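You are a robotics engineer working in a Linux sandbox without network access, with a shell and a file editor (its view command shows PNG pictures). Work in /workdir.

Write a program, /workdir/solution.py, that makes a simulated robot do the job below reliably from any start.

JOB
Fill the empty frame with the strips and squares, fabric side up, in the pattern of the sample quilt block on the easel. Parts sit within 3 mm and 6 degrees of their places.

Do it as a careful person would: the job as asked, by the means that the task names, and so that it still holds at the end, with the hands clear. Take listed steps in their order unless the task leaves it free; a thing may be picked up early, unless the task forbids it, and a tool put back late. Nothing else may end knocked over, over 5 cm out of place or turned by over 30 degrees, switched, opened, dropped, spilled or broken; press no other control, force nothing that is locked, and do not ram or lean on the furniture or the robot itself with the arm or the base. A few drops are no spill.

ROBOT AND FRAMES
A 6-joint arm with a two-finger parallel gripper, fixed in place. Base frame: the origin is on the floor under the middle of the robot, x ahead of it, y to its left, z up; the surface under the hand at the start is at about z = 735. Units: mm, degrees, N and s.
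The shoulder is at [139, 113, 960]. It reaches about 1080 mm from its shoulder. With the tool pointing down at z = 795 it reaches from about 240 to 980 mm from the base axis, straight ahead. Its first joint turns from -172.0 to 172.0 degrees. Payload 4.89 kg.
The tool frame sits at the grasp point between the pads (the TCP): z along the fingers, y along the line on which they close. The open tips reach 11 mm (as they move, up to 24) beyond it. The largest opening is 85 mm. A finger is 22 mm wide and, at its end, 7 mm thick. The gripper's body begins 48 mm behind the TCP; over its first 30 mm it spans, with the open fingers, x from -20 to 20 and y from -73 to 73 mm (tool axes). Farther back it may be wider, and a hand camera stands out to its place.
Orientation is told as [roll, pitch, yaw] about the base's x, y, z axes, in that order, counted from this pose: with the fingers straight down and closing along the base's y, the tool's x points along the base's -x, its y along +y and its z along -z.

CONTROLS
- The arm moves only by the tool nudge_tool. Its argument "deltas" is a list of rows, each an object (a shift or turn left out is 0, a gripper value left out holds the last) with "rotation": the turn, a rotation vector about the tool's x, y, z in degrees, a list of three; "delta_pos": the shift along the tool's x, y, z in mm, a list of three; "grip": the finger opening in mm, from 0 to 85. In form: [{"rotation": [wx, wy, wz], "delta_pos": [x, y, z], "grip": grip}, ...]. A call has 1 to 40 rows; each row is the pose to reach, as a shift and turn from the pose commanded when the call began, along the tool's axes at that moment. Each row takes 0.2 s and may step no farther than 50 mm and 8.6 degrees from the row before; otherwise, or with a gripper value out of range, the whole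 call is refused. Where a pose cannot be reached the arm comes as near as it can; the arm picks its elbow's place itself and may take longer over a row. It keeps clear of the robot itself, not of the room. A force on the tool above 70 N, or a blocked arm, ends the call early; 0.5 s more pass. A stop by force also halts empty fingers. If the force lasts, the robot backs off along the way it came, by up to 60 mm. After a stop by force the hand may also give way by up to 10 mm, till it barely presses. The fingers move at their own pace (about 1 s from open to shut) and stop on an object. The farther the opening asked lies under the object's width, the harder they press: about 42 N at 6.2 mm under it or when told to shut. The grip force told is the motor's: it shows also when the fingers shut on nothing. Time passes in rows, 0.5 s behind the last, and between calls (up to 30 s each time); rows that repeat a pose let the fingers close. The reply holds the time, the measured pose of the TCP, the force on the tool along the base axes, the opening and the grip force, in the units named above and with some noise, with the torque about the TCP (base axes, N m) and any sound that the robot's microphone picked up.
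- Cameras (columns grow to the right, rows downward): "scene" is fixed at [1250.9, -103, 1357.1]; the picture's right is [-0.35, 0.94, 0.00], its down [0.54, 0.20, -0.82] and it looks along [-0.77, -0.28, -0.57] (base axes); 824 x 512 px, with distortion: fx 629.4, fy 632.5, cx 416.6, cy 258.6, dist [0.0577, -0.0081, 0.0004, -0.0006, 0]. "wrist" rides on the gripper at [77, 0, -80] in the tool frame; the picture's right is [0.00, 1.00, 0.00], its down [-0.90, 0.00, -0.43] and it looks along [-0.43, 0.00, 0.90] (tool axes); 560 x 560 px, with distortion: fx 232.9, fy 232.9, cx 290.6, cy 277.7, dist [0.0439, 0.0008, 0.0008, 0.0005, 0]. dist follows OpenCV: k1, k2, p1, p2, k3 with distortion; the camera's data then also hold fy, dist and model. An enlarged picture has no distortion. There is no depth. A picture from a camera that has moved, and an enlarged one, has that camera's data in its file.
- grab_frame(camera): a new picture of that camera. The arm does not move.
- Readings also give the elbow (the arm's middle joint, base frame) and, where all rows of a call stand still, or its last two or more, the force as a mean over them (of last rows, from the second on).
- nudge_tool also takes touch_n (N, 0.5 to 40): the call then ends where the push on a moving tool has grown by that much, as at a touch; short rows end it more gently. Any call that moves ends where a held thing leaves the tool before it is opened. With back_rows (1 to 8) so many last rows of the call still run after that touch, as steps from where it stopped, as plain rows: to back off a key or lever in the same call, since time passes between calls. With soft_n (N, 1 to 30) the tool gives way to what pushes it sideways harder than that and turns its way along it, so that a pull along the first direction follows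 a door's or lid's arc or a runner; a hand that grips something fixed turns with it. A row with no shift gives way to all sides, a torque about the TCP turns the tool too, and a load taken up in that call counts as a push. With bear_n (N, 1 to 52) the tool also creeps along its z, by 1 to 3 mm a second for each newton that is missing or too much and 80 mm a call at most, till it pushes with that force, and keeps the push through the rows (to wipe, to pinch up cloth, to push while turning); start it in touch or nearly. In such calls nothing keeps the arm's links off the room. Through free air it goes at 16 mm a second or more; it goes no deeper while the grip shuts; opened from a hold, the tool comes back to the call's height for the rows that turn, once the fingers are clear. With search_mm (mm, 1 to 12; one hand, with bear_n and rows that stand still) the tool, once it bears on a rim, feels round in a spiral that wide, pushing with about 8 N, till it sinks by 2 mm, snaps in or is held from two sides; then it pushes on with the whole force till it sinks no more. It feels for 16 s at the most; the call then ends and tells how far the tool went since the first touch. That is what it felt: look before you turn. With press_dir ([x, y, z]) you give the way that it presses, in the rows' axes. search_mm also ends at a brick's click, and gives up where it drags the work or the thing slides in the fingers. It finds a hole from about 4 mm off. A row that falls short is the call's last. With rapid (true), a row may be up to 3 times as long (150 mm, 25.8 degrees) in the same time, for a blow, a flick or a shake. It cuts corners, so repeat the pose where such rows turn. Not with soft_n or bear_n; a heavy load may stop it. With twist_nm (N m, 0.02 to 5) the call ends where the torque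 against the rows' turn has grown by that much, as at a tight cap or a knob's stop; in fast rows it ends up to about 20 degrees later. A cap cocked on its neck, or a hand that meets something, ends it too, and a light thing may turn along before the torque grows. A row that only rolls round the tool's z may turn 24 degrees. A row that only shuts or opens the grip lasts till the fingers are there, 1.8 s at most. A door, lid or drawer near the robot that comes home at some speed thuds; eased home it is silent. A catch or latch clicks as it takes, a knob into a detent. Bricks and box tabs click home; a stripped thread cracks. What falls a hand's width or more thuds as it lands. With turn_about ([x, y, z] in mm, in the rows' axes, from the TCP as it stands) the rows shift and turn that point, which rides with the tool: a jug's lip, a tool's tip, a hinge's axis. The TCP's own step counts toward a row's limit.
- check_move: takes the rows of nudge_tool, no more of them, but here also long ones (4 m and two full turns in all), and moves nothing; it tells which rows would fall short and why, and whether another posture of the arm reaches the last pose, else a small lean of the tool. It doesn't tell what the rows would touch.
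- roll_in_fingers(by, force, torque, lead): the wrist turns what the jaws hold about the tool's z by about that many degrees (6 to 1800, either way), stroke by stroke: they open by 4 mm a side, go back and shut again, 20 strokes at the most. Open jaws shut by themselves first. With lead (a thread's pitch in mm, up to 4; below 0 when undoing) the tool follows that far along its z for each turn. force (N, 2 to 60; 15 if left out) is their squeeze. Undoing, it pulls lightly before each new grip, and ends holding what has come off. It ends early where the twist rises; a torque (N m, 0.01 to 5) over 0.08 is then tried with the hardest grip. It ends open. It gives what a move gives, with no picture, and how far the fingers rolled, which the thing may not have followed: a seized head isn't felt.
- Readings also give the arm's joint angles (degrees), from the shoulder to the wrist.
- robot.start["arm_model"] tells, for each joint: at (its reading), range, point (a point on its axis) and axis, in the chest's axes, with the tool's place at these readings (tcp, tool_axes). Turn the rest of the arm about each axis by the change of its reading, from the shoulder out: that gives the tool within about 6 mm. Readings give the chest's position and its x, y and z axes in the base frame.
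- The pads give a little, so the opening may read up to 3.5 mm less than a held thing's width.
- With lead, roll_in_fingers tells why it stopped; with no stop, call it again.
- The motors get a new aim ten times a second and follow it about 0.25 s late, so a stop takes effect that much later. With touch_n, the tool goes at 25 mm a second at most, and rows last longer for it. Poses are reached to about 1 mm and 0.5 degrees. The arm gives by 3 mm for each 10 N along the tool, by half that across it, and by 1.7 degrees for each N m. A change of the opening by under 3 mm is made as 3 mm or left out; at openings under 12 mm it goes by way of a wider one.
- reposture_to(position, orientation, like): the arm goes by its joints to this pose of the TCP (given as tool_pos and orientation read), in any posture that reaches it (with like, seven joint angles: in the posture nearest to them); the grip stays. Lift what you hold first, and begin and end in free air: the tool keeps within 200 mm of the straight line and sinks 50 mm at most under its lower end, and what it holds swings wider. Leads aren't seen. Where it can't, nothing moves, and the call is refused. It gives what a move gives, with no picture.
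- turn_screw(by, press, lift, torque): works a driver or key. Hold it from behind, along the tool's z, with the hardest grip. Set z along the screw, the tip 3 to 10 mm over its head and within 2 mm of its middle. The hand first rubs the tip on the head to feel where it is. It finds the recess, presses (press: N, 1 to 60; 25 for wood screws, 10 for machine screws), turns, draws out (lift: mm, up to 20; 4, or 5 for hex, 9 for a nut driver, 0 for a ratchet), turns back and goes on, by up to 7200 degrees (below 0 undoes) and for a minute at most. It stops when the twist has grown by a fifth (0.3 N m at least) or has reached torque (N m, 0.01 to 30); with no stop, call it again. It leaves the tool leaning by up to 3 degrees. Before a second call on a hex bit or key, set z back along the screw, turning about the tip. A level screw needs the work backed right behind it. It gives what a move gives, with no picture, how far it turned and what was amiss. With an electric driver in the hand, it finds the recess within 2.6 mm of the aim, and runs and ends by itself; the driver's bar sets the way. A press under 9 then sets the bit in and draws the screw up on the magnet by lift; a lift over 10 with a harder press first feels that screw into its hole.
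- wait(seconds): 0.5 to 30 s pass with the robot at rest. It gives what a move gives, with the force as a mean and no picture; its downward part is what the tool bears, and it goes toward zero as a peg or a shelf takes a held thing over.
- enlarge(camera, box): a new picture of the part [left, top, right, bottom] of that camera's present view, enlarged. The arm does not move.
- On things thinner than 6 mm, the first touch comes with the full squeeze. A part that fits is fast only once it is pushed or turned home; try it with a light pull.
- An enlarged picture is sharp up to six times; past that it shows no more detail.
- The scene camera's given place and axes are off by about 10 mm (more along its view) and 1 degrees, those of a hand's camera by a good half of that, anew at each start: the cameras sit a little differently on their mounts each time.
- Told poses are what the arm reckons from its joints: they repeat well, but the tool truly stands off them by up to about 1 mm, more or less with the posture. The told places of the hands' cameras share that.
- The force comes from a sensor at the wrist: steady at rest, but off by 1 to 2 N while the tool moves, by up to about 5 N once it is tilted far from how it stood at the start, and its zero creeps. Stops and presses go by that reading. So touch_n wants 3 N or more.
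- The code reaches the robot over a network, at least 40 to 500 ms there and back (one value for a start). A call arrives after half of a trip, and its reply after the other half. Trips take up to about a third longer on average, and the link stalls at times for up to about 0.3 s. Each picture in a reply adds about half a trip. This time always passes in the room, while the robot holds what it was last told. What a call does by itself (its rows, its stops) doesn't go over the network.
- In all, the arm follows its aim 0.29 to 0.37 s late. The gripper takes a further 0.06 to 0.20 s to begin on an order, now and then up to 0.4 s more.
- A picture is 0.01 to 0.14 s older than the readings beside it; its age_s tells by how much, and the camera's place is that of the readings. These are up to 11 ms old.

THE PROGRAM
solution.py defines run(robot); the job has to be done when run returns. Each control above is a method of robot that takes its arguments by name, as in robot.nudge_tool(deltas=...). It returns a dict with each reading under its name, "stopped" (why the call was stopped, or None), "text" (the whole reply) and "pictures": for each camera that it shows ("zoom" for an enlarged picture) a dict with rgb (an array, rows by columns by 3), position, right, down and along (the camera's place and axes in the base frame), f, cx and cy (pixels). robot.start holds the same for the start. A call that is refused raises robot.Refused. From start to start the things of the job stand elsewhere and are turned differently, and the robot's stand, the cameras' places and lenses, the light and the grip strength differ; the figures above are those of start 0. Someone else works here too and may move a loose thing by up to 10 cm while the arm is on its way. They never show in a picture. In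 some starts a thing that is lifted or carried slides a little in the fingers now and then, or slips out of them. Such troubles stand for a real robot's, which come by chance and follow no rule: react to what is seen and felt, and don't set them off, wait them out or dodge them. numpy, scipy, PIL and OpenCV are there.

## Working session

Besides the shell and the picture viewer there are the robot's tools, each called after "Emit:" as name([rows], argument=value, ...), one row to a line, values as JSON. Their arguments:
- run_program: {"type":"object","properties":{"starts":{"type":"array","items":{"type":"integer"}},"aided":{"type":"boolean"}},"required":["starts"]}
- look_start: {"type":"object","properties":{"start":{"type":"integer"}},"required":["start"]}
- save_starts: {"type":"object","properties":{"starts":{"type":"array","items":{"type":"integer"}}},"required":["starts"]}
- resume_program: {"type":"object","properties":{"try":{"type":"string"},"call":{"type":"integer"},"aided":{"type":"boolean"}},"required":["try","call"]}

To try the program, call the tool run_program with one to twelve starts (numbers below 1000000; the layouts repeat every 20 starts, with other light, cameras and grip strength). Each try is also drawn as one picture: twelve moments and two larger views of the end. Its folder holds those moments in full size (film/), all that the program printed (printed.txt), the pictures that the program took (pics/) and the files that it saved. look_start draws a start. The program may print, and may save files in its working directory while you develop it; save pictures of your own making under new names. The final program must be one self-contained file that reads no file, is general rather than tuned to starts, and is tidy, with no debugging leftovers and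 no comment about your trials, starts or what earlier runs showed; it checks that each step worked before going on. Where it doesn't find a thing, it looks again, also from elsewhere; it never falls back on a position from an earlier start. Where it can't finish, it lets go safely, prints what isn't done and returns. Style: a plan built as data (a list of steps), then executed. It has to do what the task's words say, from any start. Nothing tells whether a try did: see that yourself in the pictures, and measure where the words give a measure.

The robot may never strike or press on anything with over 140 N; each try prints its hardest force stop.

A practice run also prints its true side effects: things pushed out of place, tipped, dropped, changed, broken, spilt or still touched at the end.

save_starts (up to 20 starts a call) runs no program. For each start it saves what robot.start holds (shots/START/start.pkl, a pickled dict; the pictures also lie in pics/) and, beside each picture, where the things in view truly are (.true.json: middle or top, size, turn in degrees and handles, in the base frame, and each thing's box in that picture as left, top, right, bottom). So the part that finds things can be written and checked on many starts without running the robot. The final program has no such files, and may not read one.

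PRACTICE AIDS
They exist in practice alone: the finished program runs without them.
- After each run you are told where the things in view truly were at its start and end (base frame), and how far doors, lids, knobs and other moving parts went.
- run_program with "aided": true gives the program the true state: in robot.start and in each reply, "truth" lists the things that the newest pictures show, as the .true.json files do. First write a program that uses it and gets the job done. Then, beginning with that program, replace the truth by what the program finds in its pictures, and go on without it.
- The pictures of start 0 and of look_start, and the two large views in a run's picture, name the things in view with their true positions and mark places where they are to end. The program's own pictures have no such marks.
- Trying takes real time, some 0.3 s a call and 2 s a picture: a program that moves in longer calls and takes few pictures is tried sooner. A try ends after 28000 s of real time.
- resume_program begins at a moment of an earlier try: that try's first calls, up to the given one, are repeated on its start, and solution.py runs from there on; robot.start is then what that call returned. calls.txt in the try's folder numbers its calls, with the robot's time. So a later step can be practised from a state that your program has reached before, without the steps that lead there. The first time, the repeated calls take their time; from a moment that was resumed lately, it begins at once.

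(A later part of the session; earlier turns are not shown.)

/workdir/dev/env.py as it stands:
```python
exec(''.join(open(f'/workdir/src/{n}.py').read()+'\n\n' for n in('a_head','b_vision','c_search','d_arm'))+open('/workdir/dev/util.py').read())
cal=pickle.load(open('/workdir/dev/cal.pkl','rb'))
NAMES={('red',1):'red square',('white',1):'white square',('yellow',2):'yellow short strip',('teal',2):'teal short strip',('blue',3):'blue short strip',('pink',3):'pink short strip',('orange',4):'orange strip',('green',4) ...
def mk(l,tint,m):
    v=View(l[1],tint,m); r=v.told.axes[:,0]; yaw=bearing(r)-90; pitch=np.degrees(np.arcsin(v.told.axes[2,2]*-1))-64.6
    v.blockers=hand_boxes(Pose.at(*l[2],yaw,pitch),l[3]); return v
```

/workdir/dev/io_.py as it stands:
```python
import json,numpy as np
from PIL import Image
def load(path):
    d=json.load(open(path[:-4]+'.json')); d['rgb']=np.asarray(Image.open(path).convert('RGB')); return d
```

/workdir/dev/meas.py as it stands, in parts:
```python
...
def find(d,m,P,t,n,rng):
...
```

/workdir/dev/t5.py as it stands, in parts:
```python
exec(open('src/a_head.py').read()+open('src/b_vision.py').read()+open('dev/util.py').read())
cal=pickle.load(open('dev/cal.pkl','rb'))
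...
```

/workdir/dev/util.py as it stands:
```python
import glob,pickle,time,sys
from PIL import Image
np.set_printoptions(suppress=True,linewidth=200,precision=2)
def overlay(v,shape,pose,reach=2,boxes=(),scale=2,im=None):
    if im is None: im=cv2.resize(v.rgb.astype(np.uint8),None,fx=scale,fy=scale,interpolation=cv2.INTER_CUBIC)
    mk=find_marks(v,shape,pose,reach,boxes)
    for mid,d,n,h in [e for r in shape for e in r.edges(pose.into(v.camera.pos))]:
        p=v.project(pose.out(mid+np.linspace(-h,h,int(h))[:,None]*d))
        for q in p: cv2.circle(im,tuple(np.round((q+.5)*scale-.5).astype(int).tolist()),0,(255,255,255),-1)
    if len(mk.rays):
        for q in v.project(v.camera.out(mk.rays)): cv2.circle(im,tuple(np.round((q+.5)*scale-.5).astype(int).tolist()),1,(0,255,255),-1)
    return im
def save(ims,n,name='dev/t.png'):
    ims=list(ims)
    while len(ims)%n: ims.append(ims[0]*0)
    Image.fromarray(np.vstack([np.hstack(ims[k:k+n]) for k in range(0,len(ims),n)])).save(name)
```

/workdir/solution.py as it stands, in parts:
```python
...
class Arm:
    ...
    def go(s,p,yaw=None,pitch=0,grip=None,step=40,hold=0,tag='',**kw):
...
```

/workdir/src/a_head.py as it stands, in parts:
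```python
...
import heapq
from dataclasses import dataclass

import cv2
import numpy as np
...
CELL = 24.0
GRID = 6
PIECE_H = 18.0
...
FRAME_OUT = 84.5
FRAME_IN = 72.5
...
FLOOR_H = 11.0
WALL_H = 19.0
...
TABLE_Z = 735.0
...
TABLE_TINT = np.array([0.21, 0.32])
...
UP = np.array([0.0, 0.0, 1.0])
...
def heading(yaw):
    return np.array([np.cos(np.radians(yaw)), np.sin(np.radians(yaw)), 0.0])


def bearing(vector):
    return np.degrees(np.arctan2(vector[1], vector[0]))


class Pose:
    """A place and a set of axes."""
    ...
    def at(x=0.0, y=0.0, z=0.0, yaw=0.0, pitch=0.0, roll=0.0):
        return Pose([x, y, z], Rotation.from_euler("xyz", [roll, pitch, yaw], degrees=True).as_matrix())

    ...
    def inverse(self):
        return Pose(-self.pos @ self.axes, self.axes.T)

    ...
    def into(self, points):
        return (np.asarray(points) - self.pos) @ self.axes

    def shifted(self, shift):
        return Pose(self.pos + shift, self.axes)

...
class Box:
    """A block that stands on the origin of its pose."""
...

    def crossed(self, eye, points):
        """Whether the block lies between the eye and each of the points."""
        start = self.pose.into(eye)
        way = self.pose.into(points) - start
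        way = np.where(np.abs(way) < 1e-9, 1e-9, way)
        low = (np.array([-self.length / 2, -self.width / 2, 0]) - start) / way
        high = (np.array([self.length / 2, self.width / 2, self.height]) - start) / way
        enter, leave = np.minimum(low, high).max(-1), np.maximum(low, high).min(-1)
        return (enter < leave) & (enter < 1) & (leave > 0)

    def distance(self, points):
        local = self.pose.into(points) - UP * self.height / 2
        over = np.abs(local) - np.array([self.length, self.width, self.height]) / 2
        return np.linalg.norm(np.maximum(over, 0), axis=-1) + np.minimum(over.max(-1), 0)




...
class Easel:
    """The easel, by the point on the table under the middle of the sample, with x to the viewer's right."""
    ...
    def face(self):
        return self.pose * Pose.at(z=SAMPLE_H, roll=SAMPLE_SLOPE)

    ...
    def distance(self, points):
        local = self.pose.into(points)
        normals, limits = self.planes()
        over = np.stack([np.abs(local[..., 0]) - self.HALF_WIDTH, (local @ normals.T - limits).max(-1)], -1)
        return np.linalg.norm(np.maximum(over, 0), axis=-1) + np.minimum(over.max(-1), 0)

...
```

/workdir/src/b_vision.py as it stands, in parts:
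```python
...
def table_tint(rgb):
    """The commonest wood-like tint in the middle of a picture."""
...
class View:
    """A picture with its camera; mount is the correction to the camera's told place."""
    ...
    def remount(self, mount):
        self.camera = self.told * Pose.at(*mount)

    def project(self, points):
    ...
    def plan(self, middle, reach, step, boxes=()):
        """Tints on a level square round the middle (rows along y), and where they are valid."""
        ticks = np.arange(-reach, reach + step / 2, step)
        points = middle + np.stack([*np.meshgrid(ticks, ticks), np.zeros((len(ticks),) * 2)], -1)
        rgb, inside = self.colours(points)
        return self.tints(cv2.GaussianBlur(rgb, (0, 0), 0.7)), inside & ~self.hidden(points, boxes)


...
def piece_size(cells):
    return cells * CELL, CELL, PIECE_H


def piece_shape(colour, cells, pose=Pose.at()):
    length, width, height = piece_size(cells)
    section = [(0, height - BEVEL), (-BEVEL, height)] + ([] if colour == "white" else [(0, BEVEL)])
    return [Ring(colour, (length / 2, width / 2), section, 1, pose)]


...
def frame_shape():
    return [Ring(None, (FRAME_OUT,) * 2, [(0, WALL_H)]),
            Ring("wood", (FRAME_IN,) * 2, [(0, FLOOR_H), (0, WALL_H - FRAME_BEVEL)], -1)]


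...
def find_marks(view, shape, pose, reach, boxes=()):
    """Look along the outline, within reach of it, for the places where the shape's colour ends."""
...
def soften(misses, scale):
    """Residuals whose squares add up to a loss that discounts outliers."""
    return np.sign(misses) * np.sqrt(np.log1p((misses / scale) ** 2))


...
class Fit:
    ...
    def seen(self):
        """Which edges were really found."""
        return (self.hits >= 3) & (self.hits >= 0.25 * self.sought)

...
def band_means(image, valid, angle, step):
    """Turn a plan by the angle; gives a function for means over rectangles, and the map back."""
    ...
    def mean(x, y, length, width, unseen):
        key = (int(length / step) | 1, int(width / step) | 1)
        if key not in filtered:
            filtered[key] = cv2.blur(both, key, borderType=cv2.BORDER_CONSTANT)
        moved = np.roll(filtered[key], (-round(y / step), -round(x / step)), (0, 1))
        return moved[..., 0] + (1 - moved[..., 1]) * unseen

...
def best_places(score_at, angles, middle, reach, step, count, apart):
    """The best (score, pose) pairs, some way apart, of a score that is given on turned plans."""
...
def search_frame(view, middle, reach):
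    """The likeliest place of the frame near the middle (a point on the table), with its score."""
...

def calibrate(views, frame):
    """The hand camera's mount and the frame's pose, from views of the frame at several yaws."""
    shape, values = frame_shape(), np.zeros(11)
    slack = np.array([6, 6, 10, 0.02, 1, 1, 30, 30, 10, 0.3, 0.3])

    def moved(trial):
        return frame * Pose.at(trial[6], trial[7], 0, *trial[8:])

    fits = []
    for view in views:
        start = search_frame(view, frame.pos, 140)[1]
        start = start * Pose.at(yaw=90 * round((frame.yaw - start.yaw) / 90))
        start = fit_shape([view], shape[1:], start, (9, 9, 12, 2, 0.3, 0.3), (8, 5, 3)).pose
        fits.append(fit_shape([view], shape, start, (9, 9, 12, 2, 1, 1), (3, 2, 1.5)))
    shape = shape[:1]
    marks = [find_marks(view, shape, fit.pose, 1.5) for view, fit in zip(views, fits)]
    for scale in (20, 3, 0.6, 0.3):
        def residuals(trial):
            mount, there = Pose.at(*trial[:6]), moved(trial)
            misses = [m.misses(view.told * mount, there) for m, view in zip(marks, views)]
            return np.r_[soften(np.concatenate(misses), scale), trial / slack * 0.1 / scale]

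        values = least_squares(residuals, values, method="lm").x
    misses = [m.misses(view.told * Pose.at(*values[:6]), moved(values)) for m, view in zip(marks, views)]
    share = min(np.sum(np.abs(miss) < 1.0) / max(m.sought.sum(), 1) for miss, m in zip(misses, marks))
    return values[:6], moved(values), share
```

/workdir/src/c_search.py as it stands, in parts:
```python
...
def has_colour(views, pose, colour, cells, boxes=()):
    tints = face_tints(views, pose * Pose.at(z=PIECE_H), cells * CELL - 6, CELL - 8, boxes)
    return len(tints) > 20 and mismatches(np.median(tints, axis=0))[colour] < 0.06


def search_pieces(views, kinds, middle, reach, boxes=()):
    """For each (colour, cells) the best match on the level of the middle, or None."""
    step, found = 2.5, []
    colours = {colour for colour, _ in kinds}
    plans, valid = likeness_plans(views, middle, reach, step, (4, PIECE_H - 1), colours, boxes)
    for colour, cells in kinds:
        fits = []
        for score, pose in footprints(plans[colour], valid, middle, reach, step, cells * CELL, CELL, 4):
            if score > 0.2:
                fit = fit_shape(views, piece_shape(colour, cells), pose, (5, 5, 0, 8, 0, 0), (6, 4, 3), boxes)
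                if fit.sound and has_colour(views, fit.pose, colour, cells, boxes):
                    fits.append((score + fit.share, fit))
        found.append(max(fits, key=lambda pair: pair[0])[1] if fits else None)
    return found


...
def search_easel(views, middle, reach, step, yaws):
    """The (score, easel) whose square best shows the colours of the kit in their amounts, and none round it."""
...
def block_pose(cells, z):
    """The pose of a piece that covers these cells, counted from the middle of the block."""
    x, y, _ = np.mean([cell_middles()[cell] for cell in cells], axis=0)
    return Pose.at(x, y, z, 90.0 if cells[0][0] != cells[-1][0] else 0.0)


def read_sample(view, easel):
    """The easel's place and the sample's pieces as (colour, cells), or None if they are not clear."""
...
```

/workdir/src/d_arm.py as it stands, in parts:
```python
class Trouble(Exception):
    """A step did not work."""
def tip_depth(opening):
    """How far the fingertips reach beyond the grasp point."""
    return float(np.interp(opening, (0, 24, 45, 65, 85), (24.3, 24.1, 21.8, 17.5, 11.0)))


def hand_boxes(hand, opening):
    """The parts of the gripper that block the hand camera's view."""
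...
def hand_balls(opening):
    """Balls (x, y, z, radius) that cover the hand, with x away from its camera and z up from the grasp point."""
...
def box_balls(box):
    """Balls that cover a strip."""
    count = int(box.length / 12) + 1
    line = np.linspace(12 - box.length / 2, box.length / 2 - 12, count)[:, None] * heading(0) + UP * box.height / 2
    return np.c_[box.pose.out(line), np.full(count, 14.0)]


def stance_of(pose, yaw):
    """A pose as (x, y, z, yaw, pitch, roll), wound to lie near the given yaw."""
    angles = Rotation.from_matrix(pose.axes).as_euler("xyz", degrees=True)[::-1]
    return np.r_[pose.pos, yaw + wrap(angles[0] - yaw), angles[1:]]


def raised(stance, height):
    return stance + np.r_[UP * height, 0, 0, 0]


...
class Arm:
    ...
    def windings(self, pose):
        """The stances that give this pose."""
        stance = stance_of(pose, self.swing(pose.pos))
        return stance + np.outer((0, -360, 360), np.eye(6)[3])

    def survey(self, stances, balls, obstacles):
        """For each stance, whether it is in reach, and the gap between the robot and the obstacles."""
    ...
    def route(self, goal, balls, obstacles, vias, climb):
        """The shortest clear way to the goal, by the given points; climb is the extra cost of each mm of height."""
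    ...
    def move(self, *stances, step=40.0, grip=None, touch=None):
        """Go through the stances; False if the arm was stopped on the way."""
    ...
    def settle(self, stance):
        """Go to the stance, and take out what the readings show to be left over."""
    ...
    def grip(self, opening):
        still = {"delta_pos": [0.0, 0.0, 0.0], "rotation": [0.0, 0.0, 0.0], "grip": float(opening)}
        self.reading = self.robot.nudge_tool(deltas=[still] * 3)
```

View /workdir/dev/t.png

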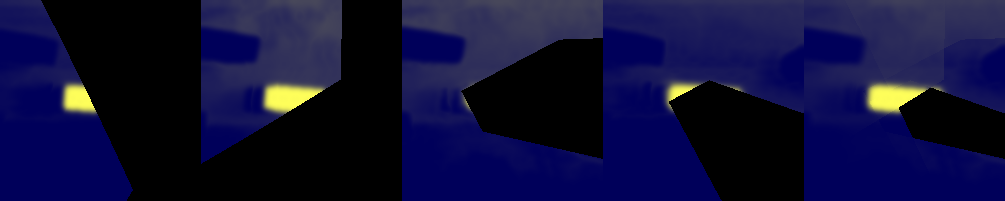

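```bash
cd /workdir && python3 - <<'E'
s=open('src/b_vision.py').read()
s=s.replace("(self.hits >= 3) & (self.hits >= 0.25 * self.sought)","(self.hits >= 3) & (self.hits >= 0.2 * self.sought)")
a=s.index('def calibrate')
s=s[:a]+'''def calibrate(views, frame):
    """The hand camera's mount, the frame's pose and the worst view's share of hits, from views at several yaws."""
    rim, values = frame_shape()[:1], np.zeros(11)
    slack = np.array([6, 6, 10, 0.3, 1, 1, 30, 30, 10, 0.3, 0.3])

    def moved(trial):
        return frame * Pose.at(trial[6], trial[7], 0, *trial[8:])

    def misses(trial):
        return [m.misses(view.told * Pose.at(*trial[:6]), moved(trial)) for m, view in zip(marks, views)]

    def solve(scale):
        return least_squares(lambda trial: np.r_[soften(np.concatenate(misses(trial)), scale),
                                                 trial / slack * 0.1 / scale], values, method="lm").x

    marks = []
    for view in views:
        pose = search_frame(view, frame.pos, 140)[1]
        pose = pose * Pose.at(yaw=90 * round((frame.yaw - pose.yaw) / 90))
        pose = fit_shape([view], frame_shape()[1:], pose, (9, 9, 12, 2, 0.3, 0.3), (8, 5, 3)).pose
        pose = fit_shape([view], frame_shape(), pose, (9, 9, 12, 2, 1, 1), (3, 2, 1.5)).pose
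        marks.append(find_marks(view, rim, pose, 1.5))
    for scale in (20, 3, 0.6):
        values = solve(scale)
    for reach in (3, 1.5):
        for view in views:
            view.remount(values[:6])
        marks = [find_marks(view, rim, moved(values), reach) for view in views]
        values = solve(reach / 5)
    share = min(np.sum(np.abs(miss) < 1.0) / max(m.sought.sum(), 1) for miss, m in zip(misses(values), marks))
    return values[:6], moved(values), share
'''
open('src/b_vision.py','w').write(s)
s=open('src/c_search.py').read()
s=s.replace('''                if fit.sound and has_colour(views, fit.pose, colour, cells, boxes):
                    fits.append((score + fit.share, fit))
''','''                if fit.share > 0.5 and fit.seen.sum() >= 3 and has_colour(views, fit.pose, colour, cells, boxes):
                    fits.append((score + fit.share + 0.5 * fit.sound, fit))
''')
open('src/c_search.py','w').write(s)
E
cat > src/e_job.py <<'E'
@dataclass
class Piece:
    """A strip or square: its slot in the frame, the way from there into free room, and where it lies."""
    colour: str
    cells: int
    slot: Pose
    room: np.ndarray
    pose: Pose = None
    laid: bool = False

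    def __str__(self):
        return f"the {self.colour} square" if self.cells == 1 else f"the {self.colour} strip of {self.cells} cells"

    @property
    def turns(self):
        """The turns that leave the piece looking the same."""
        return range(0, 360, 90 if self.cells == 1 else 180)

    def box(self, pose=None):
        return Box(pose or self.pose, *piece_size(self.cells))


def laying_order(tiling):
    """The pieces from the outside in, so that each can be laid against the wall or the ones before it."""
    free, left, pieces = set(np.ndindex(GRID, GRID)), list(tiling), []

    def open_sides(cells):
        return [(x, y) for x, y in ((1, 0), (-1, 0), (0, 1), (0, -1))
                if all((row + y, col + x) in free for row, col in cells)]

    while left:
        colour, cells = min(left, key=lambda entry: (len(open_sides(entry[1])), -len(entry[1])))
        pieces.append(Piece(colour, len(cells), block_pose(cells, FLOOR_H), np.r_[np.sum([(0, 0), *open_sides(cells)], 0), 0.0]))
        left.remove((colour, cells))
        free -= set(cells)
    return pieces


class Job:
    SURVEY_H = 315.0
    HOVER = 55.0
    CARRY_H = 40.0
    GRIP_DEPTH = 8.0
    OPEN = 36.0
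    EASE = 2.0

    def __init__(self, robot):
        self.robot, self.arm = robot, Arm(robot)
        start = robot.start["pictures"]["wrist"]
        self.lens, self.lens_hand = View(start, TABLE_TINT), self.arm.pose
        self.table, self.tint, self.mount = TABLE_Z, TABLE_TINT, np.zeros(6)
        self.frame = self.easel = self.held = self.in_hand = None
        self.views, self.pieces = [], []

    # Looking

    def look(self, box=None, margin=0.0):
        """A picture from the hand: all of it, or enlarged round a box."""
        if box is None:
            picture = self.robot.grab_frame(camera="wrist")["pictures"]["wrist"]
        else:
            pixels = self.lens.project(self.lens_hand.out(self.arm.pose.into(box.corners(margin))))
            limit = min(self.lens.rgb.shape[:2])
            low, high = np.clip([pixels.min(0), pixels.max(0)], 0, limit)
            size = max(*(high - low), limit / 4)
            left, top = np.clip((low + high - size) / 2, 0, limit - size)
            window = [int(value) for value in (left, top, left + size, top + size)]
            picture = self.robot.enlarge(camera="wrist", box=window)["pictures"]["zoom"]
        return View(picture, self.tint, self.mount, hand_boxes(self.arm.pose, self.arm.opening))

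    def look_round(self, point, turns):
        """Pictures from high over a point, with the hand at these turns of the wrist."""
        out = (point - self.arm.base) * (1, 1, 0)
        above = self.arm.base + out * np.clip(np.linalg.norm(out), 350, 790) / np.linalg.norm(out)
        yaws, views = self.arm.swing(above) + np.array(turns), []
        for yaw in sorted(yaws, key=lambda yaw: yaw * np.sign(yaws.mean() - self.arm.aim[3] + 1e-6)):
            self.travel(np.r_[above[:2], self.table + self.SURVEY_H, yaw, 0, 0], grip=85)
            views.append(self.look())
        return views

    def on_table(self, point):
        return np.r_[point[:2], self.table]

    def frame_box(self):
        return Box(self.frame, 2 * FRAME_OUT, 2 * FRAME_OUT, WALL_H)

    def other_boxes(self, piece):
        """The easel and the other pieces, where they are known to be."""
        return self.easel.boxes() + [other.box() for other in self.pieces if other is not piece and other.pose]

    # Moving

    def travel(self, goal, grip=None):
        """Take the hand to the goal by a way clear of the easel; a load is kept low."""
        balls = hand_balls(self.arm.opening)
        if grip is not None:
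            balls = np.r_[balls, hand_balls(grip)]
        if self.held:
            balls = np.r_[balls, box_balls(self.held.box(self.in_hand))]
        spots, low = [self.arm.aim[:3], goal[:3]], min(self.arm.aim[2], goal[2])
        spots += [spot + (self.arm.base - spot) * 0.15 for spot in spots]
        if self.easel:
            spots += [self.easel.pose.out(heading(turn) * 230 + (0, 28, 0)) for turn in range(0, 360, 45)]
        heights = (low, max(self.arm.aim[2], goal[2]), self.table + 245)
        vias = {(x, y, max(z, low)) for x, y, _ in spots for z in heights}
        way = self.arm.route(goal, balls, [self.easel] if self.easel else [], vias, 0.01 if self.held else 0.0)
        self.arm.go(*way, step=20 if self.held else 40, grip=grip)

    def feel_down(self, lowest, force):
        """Lower the hand gently; True if it touched something before its fingertips came to the height."""
        goal = raised(self.arm.aim, lowest + tip_depth(self.arm.opening) - self.arm.aim[2])
        return not self.arm.move(goal, step=1.2, touch=force)

    def tips(self):
        return self.arm.pose.pos[2] - tip_depth(self.arm.opening)

    def rise(self, height):
        """Lift the fingertips straight up to this height over the table."""
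        self.arm.go(raised(self.arm.aim, max(self.table + height - self.tips(), 0)), step=12)

    # Finding things

    def find_frame(self):
        """Find the frame with the fixed camera, and look at it and all round it from above."""
        self.rise(self.SURVEY_H - 30)
        picture = self.robot.grab_frame(camera="scene")["pictures"]["scene"]
        scene = View(picture, table_tint(picture["rgb"]))
        sight = scene.camera.axes[:, 2]
        middle = scene.camera.pos + sight * (self.table - scene.camera.pos[2]) / sight[2]
        guess = search_frame(scene, middle, 360)[1].pos
        for point in (guess, middle, *(middle + heading(turn) * 300 for turn in range(0, 360, 90))):
            self.views = self.look_round(point, range(-150, 151, 60))
            self.tint = np.median([table_tint(view.rgb) for view in self.views], axis=0)
            for view in self.views:
                view.tint[:2] = self.tint
            finds = [search_frame(view, self.on_table(self.arm.aim), 300) for view in self.views[::2]]
            score, self.frame = max(finds, key=lambda find: find[0])
            if score > 0.4 and sum(np.linalg.norm(pose.pos - self.frame.pos) < 40 for _, pose in finds) > 1:
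                return
        raise Trouble("the frame was not found")

    def measure_frame(self):
        """Touch the frame's floor for its height, then look at it from four sides to true up the hand camera."""
        self.find_frame()
        self.travel(np.r_[self.frame.pos[:2], self.table + 90, self.arm.aim[3:]], grip=0)
        self.arm.go(raised(self.arm.aim, -35))
        if not self.feel_down(self.table - 10, 4):
            raise Trouble("the floor of the frame was not felt")
        touched = np.r_[self.arm.pose.pos[:2], self.tips() - FLOOR_H]
        self.rise(80)
        self.frame.pos[2], swing, views = touched[2], self.arm.swing(touched), []
        for index, turn in enumerate(np.array([135, 45, -45, -135]) * np.sign(self.arm.aim[3] - swing)):
            hand = Pose.at(*self.frame.pos, swing + turn) * Pose.at(10, 25 * (-1) ** index, 120)
            self.travel(stance_of(hand, swing + turn), grip=85)
            views.append(self.look(self.frame_box(), 25))
        mount, self.frame, share = calibrate(views, self.frame)
        if share < 0.55 or np.abs(self.frame.into(touched)).max() > FRAME_IN - 14:
            raise Trouble("the views of the frame do not agree")
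        self.table, self.mount = touched[2], mount
        for view in self.views:
            view.remount(mount)

    def study_sample(self):
        """Read the sample, and turn its pattern to lie in the frame as it looks from in front of the easel."""
        self.rise(self.SURVEY_H - 50)
        rough = search_easel(self.views, self.frame.pos, 390, 7.5, np.arange(0, 360, 10))[1]
        for side in (0, 35, -35):
            yaw = bearing(rough.pose.pos - self.frame.pos) + side
            hand = Pose.at(*(rough.face.pos - heading(yaw) * 130 + UP * 180), yaw, -25)
            stance = self.arm.windings(hand)[0]
            swing = self.arm.swing(hand.pos)
            stance[3] = np.clip(stance[3], swing - 150, swing + 150)
            if self.arm.survey(stance[None], hand_balls(85), [])[0][0]:
                self.travel(stance, grip=85)
                result = read_sample(self.look(Box(rough.face, 144, 144, 0), 55), rough)
                if result:
                    self.easel, self.pieces = result[0], laying_order(result[1])
                    self.frame = self.frame * Pose.at(yaw=90 * round((self.easel.pose.yaw - self.frame.yaw) / 90))
                    return
        self.views = self.look_round(rough.pose.pos, range(-150, 151, 60))
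        raise Trouble("the sample could not be read")

    def spot_pieces(self, views, middle, reach, pieces):
        """Note where the views show these pieces on the table."""
        boxes = self.easel.boxes() + [piece.box() for piece in self.pieces if piece.laid]
        fits = search_pieces(views, [(piece.colour, piece.cells) for piece in pieces], self.on_table(middle), reach, boxes)
        for piece, fit in zip(pieces, fits):
            piece.pose = fit.pose if fit else piece.pose

    def find_pieces(self):
        self.spot_pieces(self.views, self.frame.pos, 480, self.pieces)

    def hunt(self, piece):
        """Look for a piece that is not where it was thought to be, from ever more places."""
        last, piece.pose = piece.pose, None
        behind = self.easel.pose.out([0, 150, 0])
        ring = [self.frame.out(heading(turn) * 280) for turn in range(0, 360, 60)]
        for point in ([last.pos] if last else []) + [behind, self.frame.pos, *ring]:
            views = self.look_round(point, (-120, 0, 120))
            self.spot_pieces(views, point, 330, [other for other in self.pieces if not other.laid])
            if piece.pose:
                return
        raise Trouble(f"{piece} was not found")

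    def track_frame(self, view, boxes):
        """Follow the frame in a close view; False if it is not about where it was."""
        boxes = boxes + self.other_boxes(self.held)
        fit = fit_shape([view], frame_shape()[:1], self.frame, (5, 5, 0, 3, 0, 0), (6, 3, 1.5), boxes)
        if fit.sound:
            self.set_frame(fit.pose)
        return fit.sound

    def set_frame(self, pose):
        for piece in self.pieces:
            if piece.laid:
                piece.pose = pose * self.frame.inverse() * piece.pose
        self.frame = pose

    def refind_frame(self):
        """Look for the frame after it has been moved."""
        middle = self.frame.pos
        for turn in (0, 120, -120):
            stance = np.r_[middle[:2], self.table + 200, self.arm.swing(middle) + turn, 0, 0]
            self.travel(stance)
            view = self.look()
            pose = search_frame(view, middle, 260)[1]
            old = self.frame
            self.set_frame(pose * Pose.at(yaw=90 * round((old.yaw - pose.yaw) / 90)))
            if self.track_frame(view, [self.held.box(self.arm.pose * self.in_hand)] if self.held else []):
                return
            self.set_frame(old)
        raise Trouble("the frame was not found again")

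    # Taking up

    def choose_grasp(self, piece):
        """The plainest grasp that is in reach and leaves room for the hand, and whether it is a straight one."""
        walls = [Box(self.frame * Pose.at(yaw=turn) * Pose.at(FRAME_OUT - 6), 12, 2 * FRAME_OUT, WALL_H)
                 for turn in range(0, 360, 90)]
        low = [*walls, *self.other_boxes(piece)[2:], Box(Pose.at(*piece.pose.pos[:2], self.table - 50), 900, 900, 50)]
        offsets = np.arange(1 - piece.cells, piece.cells) * CELL / 2
        stances, costs = [], []
        for turn, offset, pitch, roll in product(piece.turns, offsets, range(-24, 25, 6), range(-18, 19, 6)):
            tips = Pose.at(offset, 0, PIECE_H - self.GRIP_DEPTH - 0.1 * abs(roll), turn, pitch, roll)
            hand = piece.pose * tips * Pose.at(z=tip_depth(CELL))
            outward = np.linalg.norm(hand.out([-77, 0, 0]) - self.frame.pos) - np.linalg.norm(hand.pos - self.frame.pos)
            stances.append(self.arm.windings(hand)[0])
            costs.append(abs(offset) + 3 * abs(pitch) + 4 * abs(roll) + 0.04 * outward)
        stances, balls = np.array(stances), hand_balls(self.OPEN)
        reached, gap = self.arm.survey(stances, balls, [self.easel])
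        reached_above, gap_above = self.arm.survey(raised(stances, self.HOVER), balls, [self.easel])
        gap, low_gap = np.minimum(gap, gap_above), self.arm.survey(stances, balls, low)[1]
        costs += 5 * np.maximum(10 - gap, 0) + 12 * np.maximum(2 - low_gap, 0) + 0.05 * np.abs(stances[:, 3] - self.arm.aim[3])
        costs[~(reached & reached_above & (gap > 1) & (low_gap > -2))] = np.inf
        if not np.isfinite(costs.min()):
            raise Trouble(f"{piece} is out of the hand's reach")
        return stances[costs.argmin()]

    def close_in(self, piece):
        """Hover over the piece till a close look confirms where it lies; gives the grasp."""
        for _ in range(5):
            if piece.pose is None:
                self.hunt(piece)
            self.travel(raised(self.choose_grasp(piece), self.HOVER), grip=self.OPEN)
            view, boxes = self.look(piece.box(), 25), self.other_boxes(piece)
            fit = fit_shape([view], piece_shape(piece.colour, piece.cells), piece.pose, (8, 8, 0, 8, 0, 0), (8, 4, 2), boxes)
            if fit.sound and has_colour([view], fit.pose, piece.colour, piece.cells, boxes):
                piece.pose = fit.pose
                grasp = self.choose_grasp(piece)
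                if np.abs(raised(grasp, self.HOVER) - self.arm.aim).max() < 15:
                    return grasp
            else:
                self.hunt(piece)
        raise Trouble(f"{piece} could not be made out")

    def holding(self):
        return self.arm.opening > CELL - 4.5

    def take(self, piece):
        """Grip the piece by the upper part of its sides and lift it."""
        grasp = self.close_in(piece)
        self.arm.go(raised(grasp, 30), raised(grasp, self.GRIP_DEPTH + 6), step=20)
        if not self.arm.move(grasp, step=2, touch=5):
            raise Trouble(f"the fingers met something at {piece}")
        self.arm.grip(CELL - 7)
        if not self.holding() or self.arm.opening > CELL + 2:
            raise Trouble(f"{piece} was not gripped")
        x, _, z, yaw, pitch, _ = stance_of(self.arm.pose.inverse() * piece.pose, 0)
        self.held, self.in_hand = piece, Pose.at(x, 0, z, 90 * round(yaw / 90), pitch)
        self.in_hand = square_to_pads(self.arm.pose.inverse() * piece.pose)
        self.arm.go(raised(self.arm.aim, self.CARRY_H), step=10)

    # Putting down

    def stance_for(self, pose):
        """The stance that brings the held piece to this pose, or to a like one, with most ease."""
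        stances = np.concatenate([self.arm.windings(pose * Pose.at(yaw=turn) * self.in_hand.inverse())
                                  for turn in self.held.turns])
        reached, gap = self.arm.survey(stances, hand_balls(CELL + 6), [self.easel])
        costs = np.abs(stances[:, 3] - self.arm.aim[3]) + 40 * np.maximum(10 - gap, 0)
        costs[~reached | (gap < -3)] = np.inf
        if not np.isfinite(costs.min()):
            raise Trouble(f"the hand has no room to put down {self.held}")
        return stances[costs.argmin()]

    def release(self):
        self.held.pose = self.arm.pose * self.in_hand
        self.arm.grip(CELL + 7)
        self.held = None

    def set_aside(self):
        """Put the held piece down on a bare part of the table near the frame."""
        piece = self.held
        spot = free_spot(self.views, self.frame.pos, self.arm.pose.pos, piece.cells, self.arm, self.easel,
                         [self.frame_box(), *self.other_boxes(piece)])
        stance = self.stance_for(spot)
        self.travel(raised(stance, self.CARRY_H))
        self.arm.go(raised(stance, 10), step=10)
        self.arm.move(raised(stance, -6), step=1.2, touch=4)
        self.release()
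        piece.pose = Pose.at(*piece.pose.pos[:2], self.table, piece.pose.yaw)
        self.rise(60)

    def aim_at_slot(self, piece):
        """Bring the held piece over its slot, and measure it and the frame in one picture."""
        for _ in range(4):
            over = self.frame * piece.slot.shifted(piece.room * self.EASE + UP * (self.CARRY_H - FLOOR_H))
            self.travel(self.stance_for(over))
            view, hand = self.look(self.frame_box(), 12), self.arm.pose
            fit = fit_shape([view], piece_shape(piece.colour, piece.cells), hand * self.in_hand,
                            (8, 1, 5, 1, 5, 0), (8, 4, 2, 1.5))
            if not (self.holding() and fit.sound):
                raise Trouble(f"{piece} has slipped")
            self.in_hand = hand.inverse() * fit.pose
            if self.track_frame(view, [piece.box(fit.pose)]):
                return
            self.refind_frame()
        raise Trouble("the frame does not stay in place")

    def insert(self, piece):
        """Lower the piece a little off its neighbours, draw it against them and let it go."""
        self.aim_at_slot(piece)
        seat = self.stance_for(self.frame * piece.slot)
        seat[4:] = np.where(np.abs(seat[4:]) < 2, 0, seat[4:])
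        seat[:3] += (self.frame * piece.slot).pos - (Pose.at(*seat) * self.in_hand).pos
        ease = np.r_[self.frame.axes @ piece.room, 0, 0, 0]
        self.arm.settle(raised(seat + ease * self.EASE, PIECE_H + 4))
        beside = any(np.min(other.box().distance(Pose.at(*seat).out([(0, y, -26) for y in (-17, 17)]))) < 2
                     for other in self.pieces if other.laid)
        lowest = self.table + (FLOOR_H + PIECE_H if beside else WALL_H) + 1.5
        drop = max(lowest + tip_depth(CELL) - seat[2], 0.8)
        self.arm.move(raised(self.arm.aim, seat[2] + drop - self.arm.pose.pos[2]), step=1.5, touch=8)
        if not self.holding() or self.arm.pose.pos[2] > seat[2] + drop + 3:
            raise Trouble(f"{piece} did not go into its slot")
        if ease.any():
            self.arm.move(self.arm.aim - ease * (self.EASE + 0.8), step=1, touch=6)
        self.release()
        piece.pose = self.frame * piece.slot

    def press(self, piece):
        """Press the piece home with shut fingers; gives how high its top stands over its place."""
        top = self.table + FLOOR_H + PIECE_H
        self.rise(top - self.table + 24)
        self.arm.go(np.r_[piece.pose.pos[:2], self.arm.aim[2:4], 0, 0])
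        self.arm.grip(0)
        self.feel_down(top - 4, 6)
        return self.tips() - top

    def check_laid(self, piece):
        self.rise(75)
        self.arm.grip(self.OPEN)
        view = self.look(self.frame_box(), 12)
        if not self.track_frame(view, []):
            self.refind_frame()
        slot = self.frame * piece.slot
        fit = fit_shape([view], piece_shape(piece.colour, piece.cells), slot, (3, 3, 0, 3, 0, 0), (3, 1.5), self.other_boxes(piece))
        piece.pose = fit.pose
        return fit

    def lay(self, piece):
        self.take(piece)
        x, _, _, _, pitch, roll = stance_of(self.in_hand, 0)
        if self.arm.pose.tilt > 3 or abs(x) > 13:
            self.set_aside()
            self.take(piece)
        self.insert(piece)
        proud = self.press(piece)
        self.check_laid(piece)
        if abs(proud) > 2:
            raise Trouble(f"{piece} does not lie flat")
        piece.laid = True

    def recover(self):
        """Get the hand free and empty after a step that failed."""
        if self.held and self.holding():
            self.rise(self.CARRY_H + PIECE_H - self.GRIP_DEPTH)
            self.set_aside()
        if self.held:
            self.held.pose = Pose.at(*self.on_table(self.arm.pose.pos))
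        self.held = None
        self.arm.grip(self.OPEN)
        self.rise(70)

    def withdraw(self):
        self.look_round(self.frame.pos, [0])


def square_to_pads(pose):
    """The pose in the hand that a piece takes when the pads have centred it and turned it flat against them."""
    turn = Pose.at(yaw=90 * round(pose.yaw / 90))
    x, _, z, _, pitch, _ = stance_of(pose * turn.inverse(), 0)
    return Pose.at(x, 0, z, pitch=pitch) * turn


def free_spot(views, middle, near, cells, arm, easel, boxes):
    """A pose on bare table, well in reach, with room for the fingers round a piece of this many cells."""
    reach, step, bare, count = 400, 5.0, 0, 0
    for view in views:
        tints, valid = view.plan(middle, reach, step)
        bare, count = bare + valid * (np.linalg.norm(tints[..., :2], axis=-1) < 0.16), count + valid
    ticks = np.arange(-reach, reach + step / 2, step)
    points = middle + np.stack([*np.meshgrid(ticks, ticks), np.zeros((len(ticks),) * 2)], -1)
    bare = bare > 0.5 * count
    for box in boxes:
        bare &= box.distance(points + UP * 5) > 4
    out = np.linalg.norm((points - arm.base)[..., :2], axis=-1)
    bare &= (out > 330) & (out < 880) & (easel.distance(points + UP * 20) > 70)
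    way = np.linalg.norm((points - middle)[..., :2], axis=-1) + np.linalg.norm((points - near)[..., :2], axis=-1)

    def score_at(angle):
        clear = band_means(bare, np.ones_like(bare), angle, step)(0, 0, cells * CELL + 30, CELL + 50, 0)
        return clear - band_means(way, np.ones_like(bare), angle, step)(0, 0, step, step, 1e4) / 2e4

    score, pose = best_places(score_at, range(0, 180, 15), middle, reach, step, 1, 50)[0]
    if score < 0.9:
        raise Trouble("there is no free place on the table")
    return pose


def carry_out(job, plan, tries):
    """Do the steps in their order; gives the steps that are left when one has failed too often."""
    for index, (name, action, *arguments) in enumerate(plan):
        for _ in range(tries):
            try:
                action(*arguments)
                break
            except Trouble as trouble:
                print(f"{name}: {trouble}")
                job.recover()
        else:
            return [step[0] for step in plan[index:]]
    return []


def run(robot):
    job = Job(robot)
    left = carry_out(job, [("measure the frame", job.measure_frame),
                           ("read the sample", job.study_sample),
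                           ("find the pieces", job.find_pieces)], 3)
    left = left or carry_out(job, [*((f"lay {piece}", job.lay, piece) for piece in job.pieces),
                                   ("withdraw", job.withdraw)], 3)
    print("Not done: " + "; ".join(left) if left else "The block is laid.")
E
python3 - <<'E'
s=open('/workdir/src/a_head.py').read()
s=s.replace("from dataclasses import dataclass\n","from dataclasses import dataclass\nfrom itertools import product\n")
s=s.replace('''    def crossed(self, eye, points):''','''    def corners(self, margin=0.0):
        x, y = self.length / 2 + margin, self.width / 2 + margin
        return self.pose.out(list(product((-x, x), (-y, y), (0, self.height))))

    def crossed(self, eye, points):''')
open('/workdir/src/a_head.py','w').write(s)
s=open('/workdir/src/e_job.py').read()
s=s.replace('''        x, _, z, yaw, pitch, _ = stance_of(self.arm.pose.inverse() * piece.pose, 0)
        self.held, self.in_hand = piece, Pose.at(x, 0, z, 90 * round(yaw / 90), pitch)
        self.in_hand = square_to_pads(self.arm.pose.inverse() * piece.pose)
''','''        self.held, self.in_hand = piece, square_to_pads(self.arm.pose.inverse() * piece.pose)
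''')
open('/workdir/src/e_job.py','w').write(s)
E
cat > dev/hook.py <<'E'


# ---- development logging only ----
import pickle as _pk, time as _time, traceback as _tb, builtins as _bi
np.set_printoptions(suppress=True, linewidth=200, precision=2)
_LOG = open("log.txt", "w"); _META = []; _S = {"n": 0, "pic": 0, "job": None, "truth": {}}
def _log(*a):
    _bi.print(*a, file=_LOG, flush=True)
def print(*a):
    _log("!!", *a); _bi.print(*a)
class _Spy:
    def __init__(s, r): s._r = r; s.start = r.start; s.Refused = r.Refused
    def __getattr__(s, k):
        def call(**kw):
            r = getattr(s._r, k)(**kw); _S["n"] += 1
            for t in r.get("truth") or []: _S["truth"][t["name"]] = t
            if k == "nudge_tool":
                _log(f"   #{_S['n']} t{r['time']:.0f} n{len(kw['deltas'])}", "T" if "touch_n" in kw else "", r["tool_pos"], r["orientation"], "F", r.get("mean force", r["ft_force"]), "op", r["opening"], r["finger_force"], r["stopped"] or "", r.get("heard") or "")
            return r
        return call
_look = Job.look
def _l(self, *a):
    v = _look(self, *a); v.n = _S["n"]
    _META.append(dict(n=v.n, tint=self.tint, mount=self.mount, hand=(self.arm.pose.pos, self.arm.pose.axes), opening=self.arm.opening, table=self.table,
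                      frame=self.frame and (self.frame.pos, self.frame.axes), easel=self.easel and (self.easel.pose.pos, self.easel.pose.axes),
                      pieces=[(p.colour, p.cells, p.pose and (p.pose.pos, p.pose.axes), p.laid, (p.slot.pos, p.slot.axes)) for p in self.pieces], truth=dict(_S["truth"])))
    return v
Job.look = _l
_fit = fit_shape
def fit_shape(views, shape, pose, slack, reaches, boxes=()):
    f = _fit(views, shape, pose, slack, reaches, boxes)
    if len(views) == 1 and len(shape) == 1:
        _log(f"  fit#{getattr(views[0], 'n', '')}", shape[0].colour, "d", stance_of(pose.inverse() * f.pose, 0), f.hits, f.sought, "" if f.sound else "UNSOUND")
    return f
def _wrap(name, show=lambda s, r: ""):
    f = getattr(Job, name)
    def g(self, *a):
        _log(">", name, *[x for x in a if isinstance(x, Piece)]); t = _time.process_time()
        r = f(self, *a); x = show(self, r)
        if x: _log("<", name, x, f"cpu {_time.process_time() - t:.1f}")
        return r
    setattr(Job, name, g)
_wrap("measure_frame", lambda s, r: f"table {s.table:.1f} mount {s.mount} frame {stance_of(s.frame, 0)}")
_wrap("study_sample", lambda s, r: f"easel {stance_of(s.easel.pose, 0)}")
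_wrap("find_pieces", lambda s, r: "missing " + str([str(p) for p in s.pieces if not p.pose]))
_wrap("take", lambda s, r: f"in hand {stance_of(s.in_hand, 0)}")
_wrap("aim_at_slot", lambda s, r: f"in hand {stance_of(s.in_hand, 0)}")
_wrap("press", lambda s, r: f"proud {r:.2f}")
for _n in ("hunt", "insert", "set_aside", "refind_frame", "check_laid", "recover", "lay"): _wrap(_n)
_run = run
def run(robot):
    try:
        _run(_Spy(robot))
    except Exception:
        _log(_tb.format_exc()); _bi.print(_tb.format_exc()[-600:])
    finally:
        _pk.dump(_META, open("meta.pkl", "wb"))
E
cat > build.sh <<'E'
#!/bin/bash
cd /workdir
python3 - "$@" <<'P'
import sys,glob
s='\n\n'.join(open(f).read().rstrip('\n')+'\n' for f in sorted(glob.glob('src/*.py')))
for extra in sys.argv[1:]: s+=open(f'dev/{extra}.py').read()
open('solution.py','w').write(s)
compile(s,'solution.py','exec')
P
E
chmod +x build.sh; ./build.sh hook; wc solution.py
```

```text
 1317  7467 61882 solution.py
```

Emit:
run_program(starts=[22], aided=true)

```text
start 22: the program ran to its end; ended at 294 s after 164 calls; force stops 0; side effects: none; picture: runs/009_start22/film.png
truly, at the start (base frame, mm): empty frame middle [439.0, -411.0, 744.0], turned 93.0 degrees; red square middle [304.0, -504.0, 744.0], turned -143.0 degrees; white square middle [443.0, -542.0, 744.0], turned -51.0 degrees; yellow short strip middle [375.0, -540.0, 744.0], turned 147.0 degrees; teal short strip middle [630.0, -640.0, 744.0], turned -102.0 degrees; blue short strip middle [518.0, -575.0, 744.0], turned -99.0 degrees; pink short strip middle [617.0, -558.0, 744.0], turned -103.0 degrees; orange strip middle [652.0, -337.0, 744.0], turned 0.0 degrees; green strip middle [216.0, -489.0, 744.0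], turned 30.0 degrees; purple long strip middle [266.0, -592.0, 744.0], turned 49.0 degrees; yellow long strip middle [252.0, -411.0, 744.0], turned 164.0 degrees; pink long strip middle [623.0, -435.0, 744.0], turned -179.0 degrees
truly, at the end (base frame, mm): empty frame middle [438.0, -411.0, 744.0], turned 93.0 degrees; red square middle [304.0, -504.0, 744.0], turned -143.0 degrees; white square middle [443.0, -542.0, 744.0], turned -51.0 degrees; yellow short strip middle [375.0, -540.0, 744.0], turned 147.0 degrees; teal short strip middle [630.0, -640.0, 744.0], turned -102.0 degrees; blue short strip middle [518.0, -575.0, 744.0], turned -99.0 degrees; pink short strip middle [442.0, -447.0, 765.0], turned 3.0 degrees; orange strip middle [403.0, -413.0, 755.0], turned 93.0 degrees; green strip middle [435.0, -350.0, 755.0], turned 3.0 degrees; purple long strip middle [498.0, -395.0, 755.0], turned 93.0 degrees; yellow long strip middle [453.0, -471.0, 755.0], turned -177.0 degrees; pink long strip middle [378.0, -414.0, 755.0], turned 93.0 degrees; quilt block sample middle [423.0, -727.0, 830.0], turned -178.0 degrees; lantern roof middle [790.0, -615.0, 761.0], turned -176.0 degrees
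lay the pink strip of 3 cells: the pink strip of 3 cells does not lie flat
lay the pink strip of 3 cells: the pink strip of 3 cells is out of the hand's reach
lay the pink strip of 3 cells: the pink strip of 3 cells is out of the hand's reach
Not done: lay the pink strip of 3 cells; lay the blue strip of 3 cells; lay the teal strip of 2 cells; lay the yellow strip of 2 cells; lay the red square; lay the white square; withdraw
```

```bash
cd /workdir && L=runs/009_start22/log.txt; grep -v '^   #' $L | head -22; echo ...; awk '/> lay the orange/{f=1} f' $L | cut -c1-150 | head -62
```

```text
> measure_frame
  fit#20 wood d [ 0.68 -1.43 -2.3   2.92 -0.51  0.52] [15 33 38 28] [40 33 39 40] 
  fit#22 wood d [ 5.3  -6.1  -5.57  0.16  0.08 -1.06] [34 40 40 40] [40 40 40 40] 
  fit#24 wood d [ 8.56 -3.98 -2.24  0.03 -0.03  0.03] [25 40 40 40] [40 40 40 40] 
  fit#26 wood d [ 2.59  0.35 -9.47  0.09  0.15  0.05] [39  0 40 40] [40 40 40 40] UNSOUND
< measure_frame table 734.7 mount [-3.61  2.79 -1.31  0.07  0.35 -0.02] frame [ 439.12 -410.89  734.7     3.21   -0.03    0.06] cpu 1.6
> study_sample
< study_sample easel [ 423.08 -701.08  734.7  -178.32    0.      0.  ] cpu 2.0
> find_pieces
< find_pieces missing [] cpu 5.4
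> lay the pink strip of 6 cells
> take the pink strip of 6 cells
  fit#31 pink d [-0.23 -0.74  0.    0.22  0.    0.  ] [ 8 40  8 40] [ 8 40  8 40] 
< take in hand [ -0.13   0.   -34.1    0.     0.1    0.  ] cpu 0.5
> insert the pink strip of 6 cells
> aim_at_slot the pink strip of 6 cells
  fit#37 pink d [-0.16 -0.02  0.24 -0.02  0.31  0.  ] [ 0 32  8 31] [ 0 33  8 32] 
  fit#37 None d [ 0.22 -0.14  0.    0.01  0.    0.  ] [21  2 27 37] [21  2 27 37] 
< aim_at_slot in hand [ -0.29  -0.02 -33.85  -0.02   0.41  -0.  ] cpu 0.1
> press the pink strip of 6 cells
< press proud 0.00 cpu 0.0
> check_laid the pink strip of 6 cells
...
> lay the orange strip of 4 cells
> take the orange strip of 4 cells
   #109 t208 n7  [652.6, -336.6, 823.9] [0.0, 0.0, -179.6] F [-0.1, 0.2, 0.1] op 36.0 0.2  
  fit#110 orange d [0.38 0.31 0.   0.19 0.   0.  ] [ 8 40  6 40] [ 8 40  8 40] 
   #111 t210 n4  [652.8, -336.2, 783.3] [0.0, 0.0, -179.6] F [-0.1, 0.2, 0.4] op 36.0 0.0  
   #112 t212 n8 T [653.1, -336.3, 769.1] [0.0, 0.0, -179.6] F [0.0, 0.0, 0.4] op 36.0 0.0  
   #113 t214 n3  [653.1, -336.3, 769.2] [0.0, 0.0, -179.6] F [-0.12, 0.07, 0.48] op 23.9 21.2  
   #114 t216 n5  [652.8, -336.9, 809.3] [0.0, 0.0, -179.6] F [0.1, 0.3, -0.4] op 23.9 21.1  
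< take in hand [   0.46    0.    -34.5  -180.      0.      0.  ] cpu 0.4
> insert the orange strip of 4 cells
> aim_at_slot the orange strip of 4 cells
   #115 t219 n14  [404.6, -411.8, 808.9] [0.2, 0.0, -86.8] F [0.3, 0.2, -0.5] op 23.9 21.4  
  fit#116 orange d [ 0.27 -0.03  0.58  0.07 -0.77 -0.  ] [ 8 24  7 27] [ 8 27  8 28] 
  fit#116 None d [ 0.05 -0.12  0.   -0.04  0.    0.  ] [25  0 29 40] [25  0 29 40] 
< aim_at_slot in hand [   0.19    0.03  -33.92 -179.93   -0.77    0.  ] cpu 0.1
   #117 t221 n2  [405.0, -411.8, 801.1] [0.2, 0.0, -86.9] F [0.1, -0.1, 0.3] op 23.9 21.3  
   #118 t222 n2  [404.0, -412.9, 801.1] [0.2, 0.0, -86.9] F [-0.3, 0.1, 0.1] op 23.9 21.0  
   #119 t223 n2  [404.7, -411.6, 801.0] [0.2, 0.0, -86.9] F [-0.3, 0.2, 0.1] op 23.9 22.1  
   #120 t224 n2  [404.1, -413.0, 800.9] [0.2, 0.0, -86.9] F [-0.2, 0.2, -0.1] op 23.9 20.7  
   #121 t226 n9 T [404.2, -411.9, 790.8] [0.2, -0.1, -86.9] F [-1.7, 3.6, 4.2] op 23.9 20.9  
   #122 t228 n4 T [402.4, -411.8, 790.2] [0.4, -0.1, -86.7] F [1.0, 2.7, 2.9] op 23.9 21.6  
   #123 t230 n3  [402.3, -411.7, 790.0] [0.4, 0.0, -86.7] F [-0.25, -0.06, 0.18] op 31.3 0.1  
> press the orange strip of 4 cells
   #124 t231 n3  [401.5, -413.2, 810.6] [0.4, 0.0, -86.7] F [0.1, 0.0, -0.1] op 31.3 0.1  
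   #125 t232 n2  [402.7, -412.7, 810.5] [0.4, 0.0, -86.7] F [0.0, 0.3, -0.2] op 31.3 0.2  
   #126 t234 n3  [402.7, -412.7, 810.5] [0.4, 0.0, -87.2] F [0.02, 0.02, -0.17] op 0.0 17.6  
   #127 t239 n24 T [402.7, -412.2, 787.7] [0.3, 0.0, -87.2] F [0.0, -0.2, 0.3] op 0.0 16.7 stopped in row 23: the force on the tool changed by as much
< press proud -0.30 cpu 0.0
> check_laid the orange strip of 4 cells
   #128 t241 n5  [402.7, -412.6, 834.4] [0.4, 0.0, -87.2] F [-0.3, 0.1, -0.3] op 0.0 17.1  
   #129 t243 n3  [402.7, -412.7, 834.4] [0.4, 0.0, -87.2] F [-0.01, -0.07, -0.16] op 36.0 0.1  
  fit#130 None d [-4.28  0.34  0.    0.05  0.    0.  ] [18  4  1 40] [26 16 31 40] UNSOUND
> refind_frame
   #131 t245 n5  [438.3, -411.1, 934.8] [0.3, -0.1, -61.1] F [0.0, -0.2, 0.0] op 36.0 0.0  
  fit#132 None d [ 1.98 -2.    0.    0.2   0.    0.  ] [37  8 24 39] [40 10 40 40] 
  fit#130 orange d [ 0.74 -2.04  0.    0.29  0.    0.  ] [ 3 23  0  0] [ 8 40  0  0] 
> lay the pink strip of 3 cells
> take the pink strip of 3 cells
   #133 t247 n8  [617.3, -557.2, 823.5] [0.1, 0.2, -103.1] F [-0.1, 0.4, 0.2] op 36.0 0.0  
  fit#134 pink d [-1.06 -0.11  0.   -0.14  0.    0.  ] [ 8 32  8 32] [ 8 32  8 32] 
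   #135 t249 n4  [617.4, -558.3, 782.8] [0.1, 0.1, -103.0] F [-0.2, 0.1, 0.4] op 36.0 0.1  
   #136 t252 n8 T [617.6, -558.0, 769.0] [0.1, 0.1, -103.0] F [-0.1, -0.2, 0.4] op 36.0 0.0  
   #137 t254 n3  [617.6, -558.0, 769.1] [0.1, 0.1, -103.5] F [-0.14, 0.07, 0.07] op 23.9 21.3  
   #138 t256 n5  [617.3, -558.2, 809.0] [0.1, 0.1, -103.5] F [0.0, 0.2, -0.1] op 23.9 20.9  
< take in hand [   0.34    0.    -34.4  -180.      0.1     0.  ] cpu 0.3
> insert the pink strip of 3 cells
> aim_at_slot the pink strip of 3 cells
   #139 t259 n12  [440.9, -444.6, 809.0] [-0.1, 0.2, -176.8] F [-0.1, 0.3, -0.2] op 23.9 21.4  
  fit#140 pink d [ 0.63  0.21  2.5  -0.92  5.35  0.  ] [ 8 11  8 13] [ 8 13  8 20] 
  fit#140 None d [ 4.27  0.33  0.   -0.15  0.    0.  ] [ 1 21 14 27] [10 21 40 27] UNSOUND
> refind_frame
   #141 t263 n16  [426.3, -411.3, 934.4] [0.3, 0.0, -62.3] F [0.0, 0.0, -0.2] op 23.9 21.2  
  fit#142 None d [3.04 0.09 0.   0.2  0.   0.  ] [37 18  1 40] [40 21  3 40] 
   #143 t266 n11  [442.4, -444.2, 806.5] [-0.1, 5.4, 4.1] F [-0.3, -0.2, 0.0] op 23.9 20.5  
  fit#144 pink d [-0.08 -0.3   3.39  1.39  7.56 -0.  ] [ 8 18  6 12] [ 8 18  8 18] 
  fit#144 None d [-1.21  0.25  0.   -0.05  0.    0.  ] [14 25  0 23] [40 27  0 25] 
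< aim_at_slot in hand [  -0.53    0.09  -28.51 -179.51   13.      0.13] cpu 0.3
   #145 t267 n3  [447.9, -444.3, 795.4] [-0.1, 12.8, 2.8] F [-0.5, -0.6, -0.2] op 23.9 21.3  
   #146 t268 n2  [446.7, -444.6, 795.6] [-0.1, 12.8, 2.8] F [0.1, -0.4, 0.0] op 23.9 20.9  
   #147 t270 n2  [447.9, -444.1, 795.5] [-0.1, 12.8, 2.3] F [-0.2, -0.2, -0.1] op 23.9 21.7  
   #148 t271 n2  [447.0, -445.3, 795.5] [-0.1, 12.8, 2.8] F [-0.2, -0.3, -0.2] op 23.9 21.8  
   #149 t272 n6 T [447.4, -446.0, 791.5] [0.0, 13.1, 2.8] F [0.1, 0.1, 4.9] op 23.9 21.7  
```

```bash
cd /workdir && cat >> dev/env.py <<'E'
exec(open('/workdir/dev/io_.py').read())
exec(open('/workdir/src/e_job.py').read())
def shot(run,n):
    """the view of call n of a run, with the program's beliefs before it"""
    m=[m for m in pickle.load(open(f'{run}/meta.pkl','rb')) if m['n']==n][0]
    f=glob.glob(f'{run}/pics/{n:03d}_*.png')[0]; d=load(f)
    hand=Pose(*m['hand']); v=View(d,m['tint'],m['mount'],hand_boxes(hand,m['opening']))
    m['hand']=hand; m['frame']=m['frame'] and Pose(*m['frame']); m['easel']=m['easel'] and Easel(Pose(*m['easel']))
    m['pieces']=[Piece(c,k,Pose(*s),None,p and Pose(*p),l) for c,k,p,l,s in m['pieces']]
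    return v,m
E
ls runs/009_start22/pics | sed -n '55,62p'; cat > dev/t7.py <<'E'
exec(open('dev/env.py').read())
ims=[]
for n in (130,140):
    v,m=shot('runs/009_start22',n)
    im=overlay(v,frame_shape()[:1],m['frame'],6,[p.box() for p in m['pieces'] if p.pose],scale=1.5)
    if n==140:
        P=m['hand']*Pose.at(.34,0,-34.4); im=overlay(v,piece_shape('pink',3),P,4,im=im,scale=1.5)
    ims.append(im)
save(ims,2)
E
python3 dev/t7.py
```

```text
142_zoom.json
142_zoom.png
158_zoom.json
158_zoom.png
160_wrist.json
160_wrist.png
162_zoom.json
162_zoom.pngTraceback (most recent call last):
  File "/workdir/dev/t7.py", line 4, in <module>
    v,m=shot('runs/009_start22',n)
        ~~~~^^^^^^^^^^^^^^^^^^^^^^
  File "<string>", line 12, in shot
IndexError: list index out of range
```

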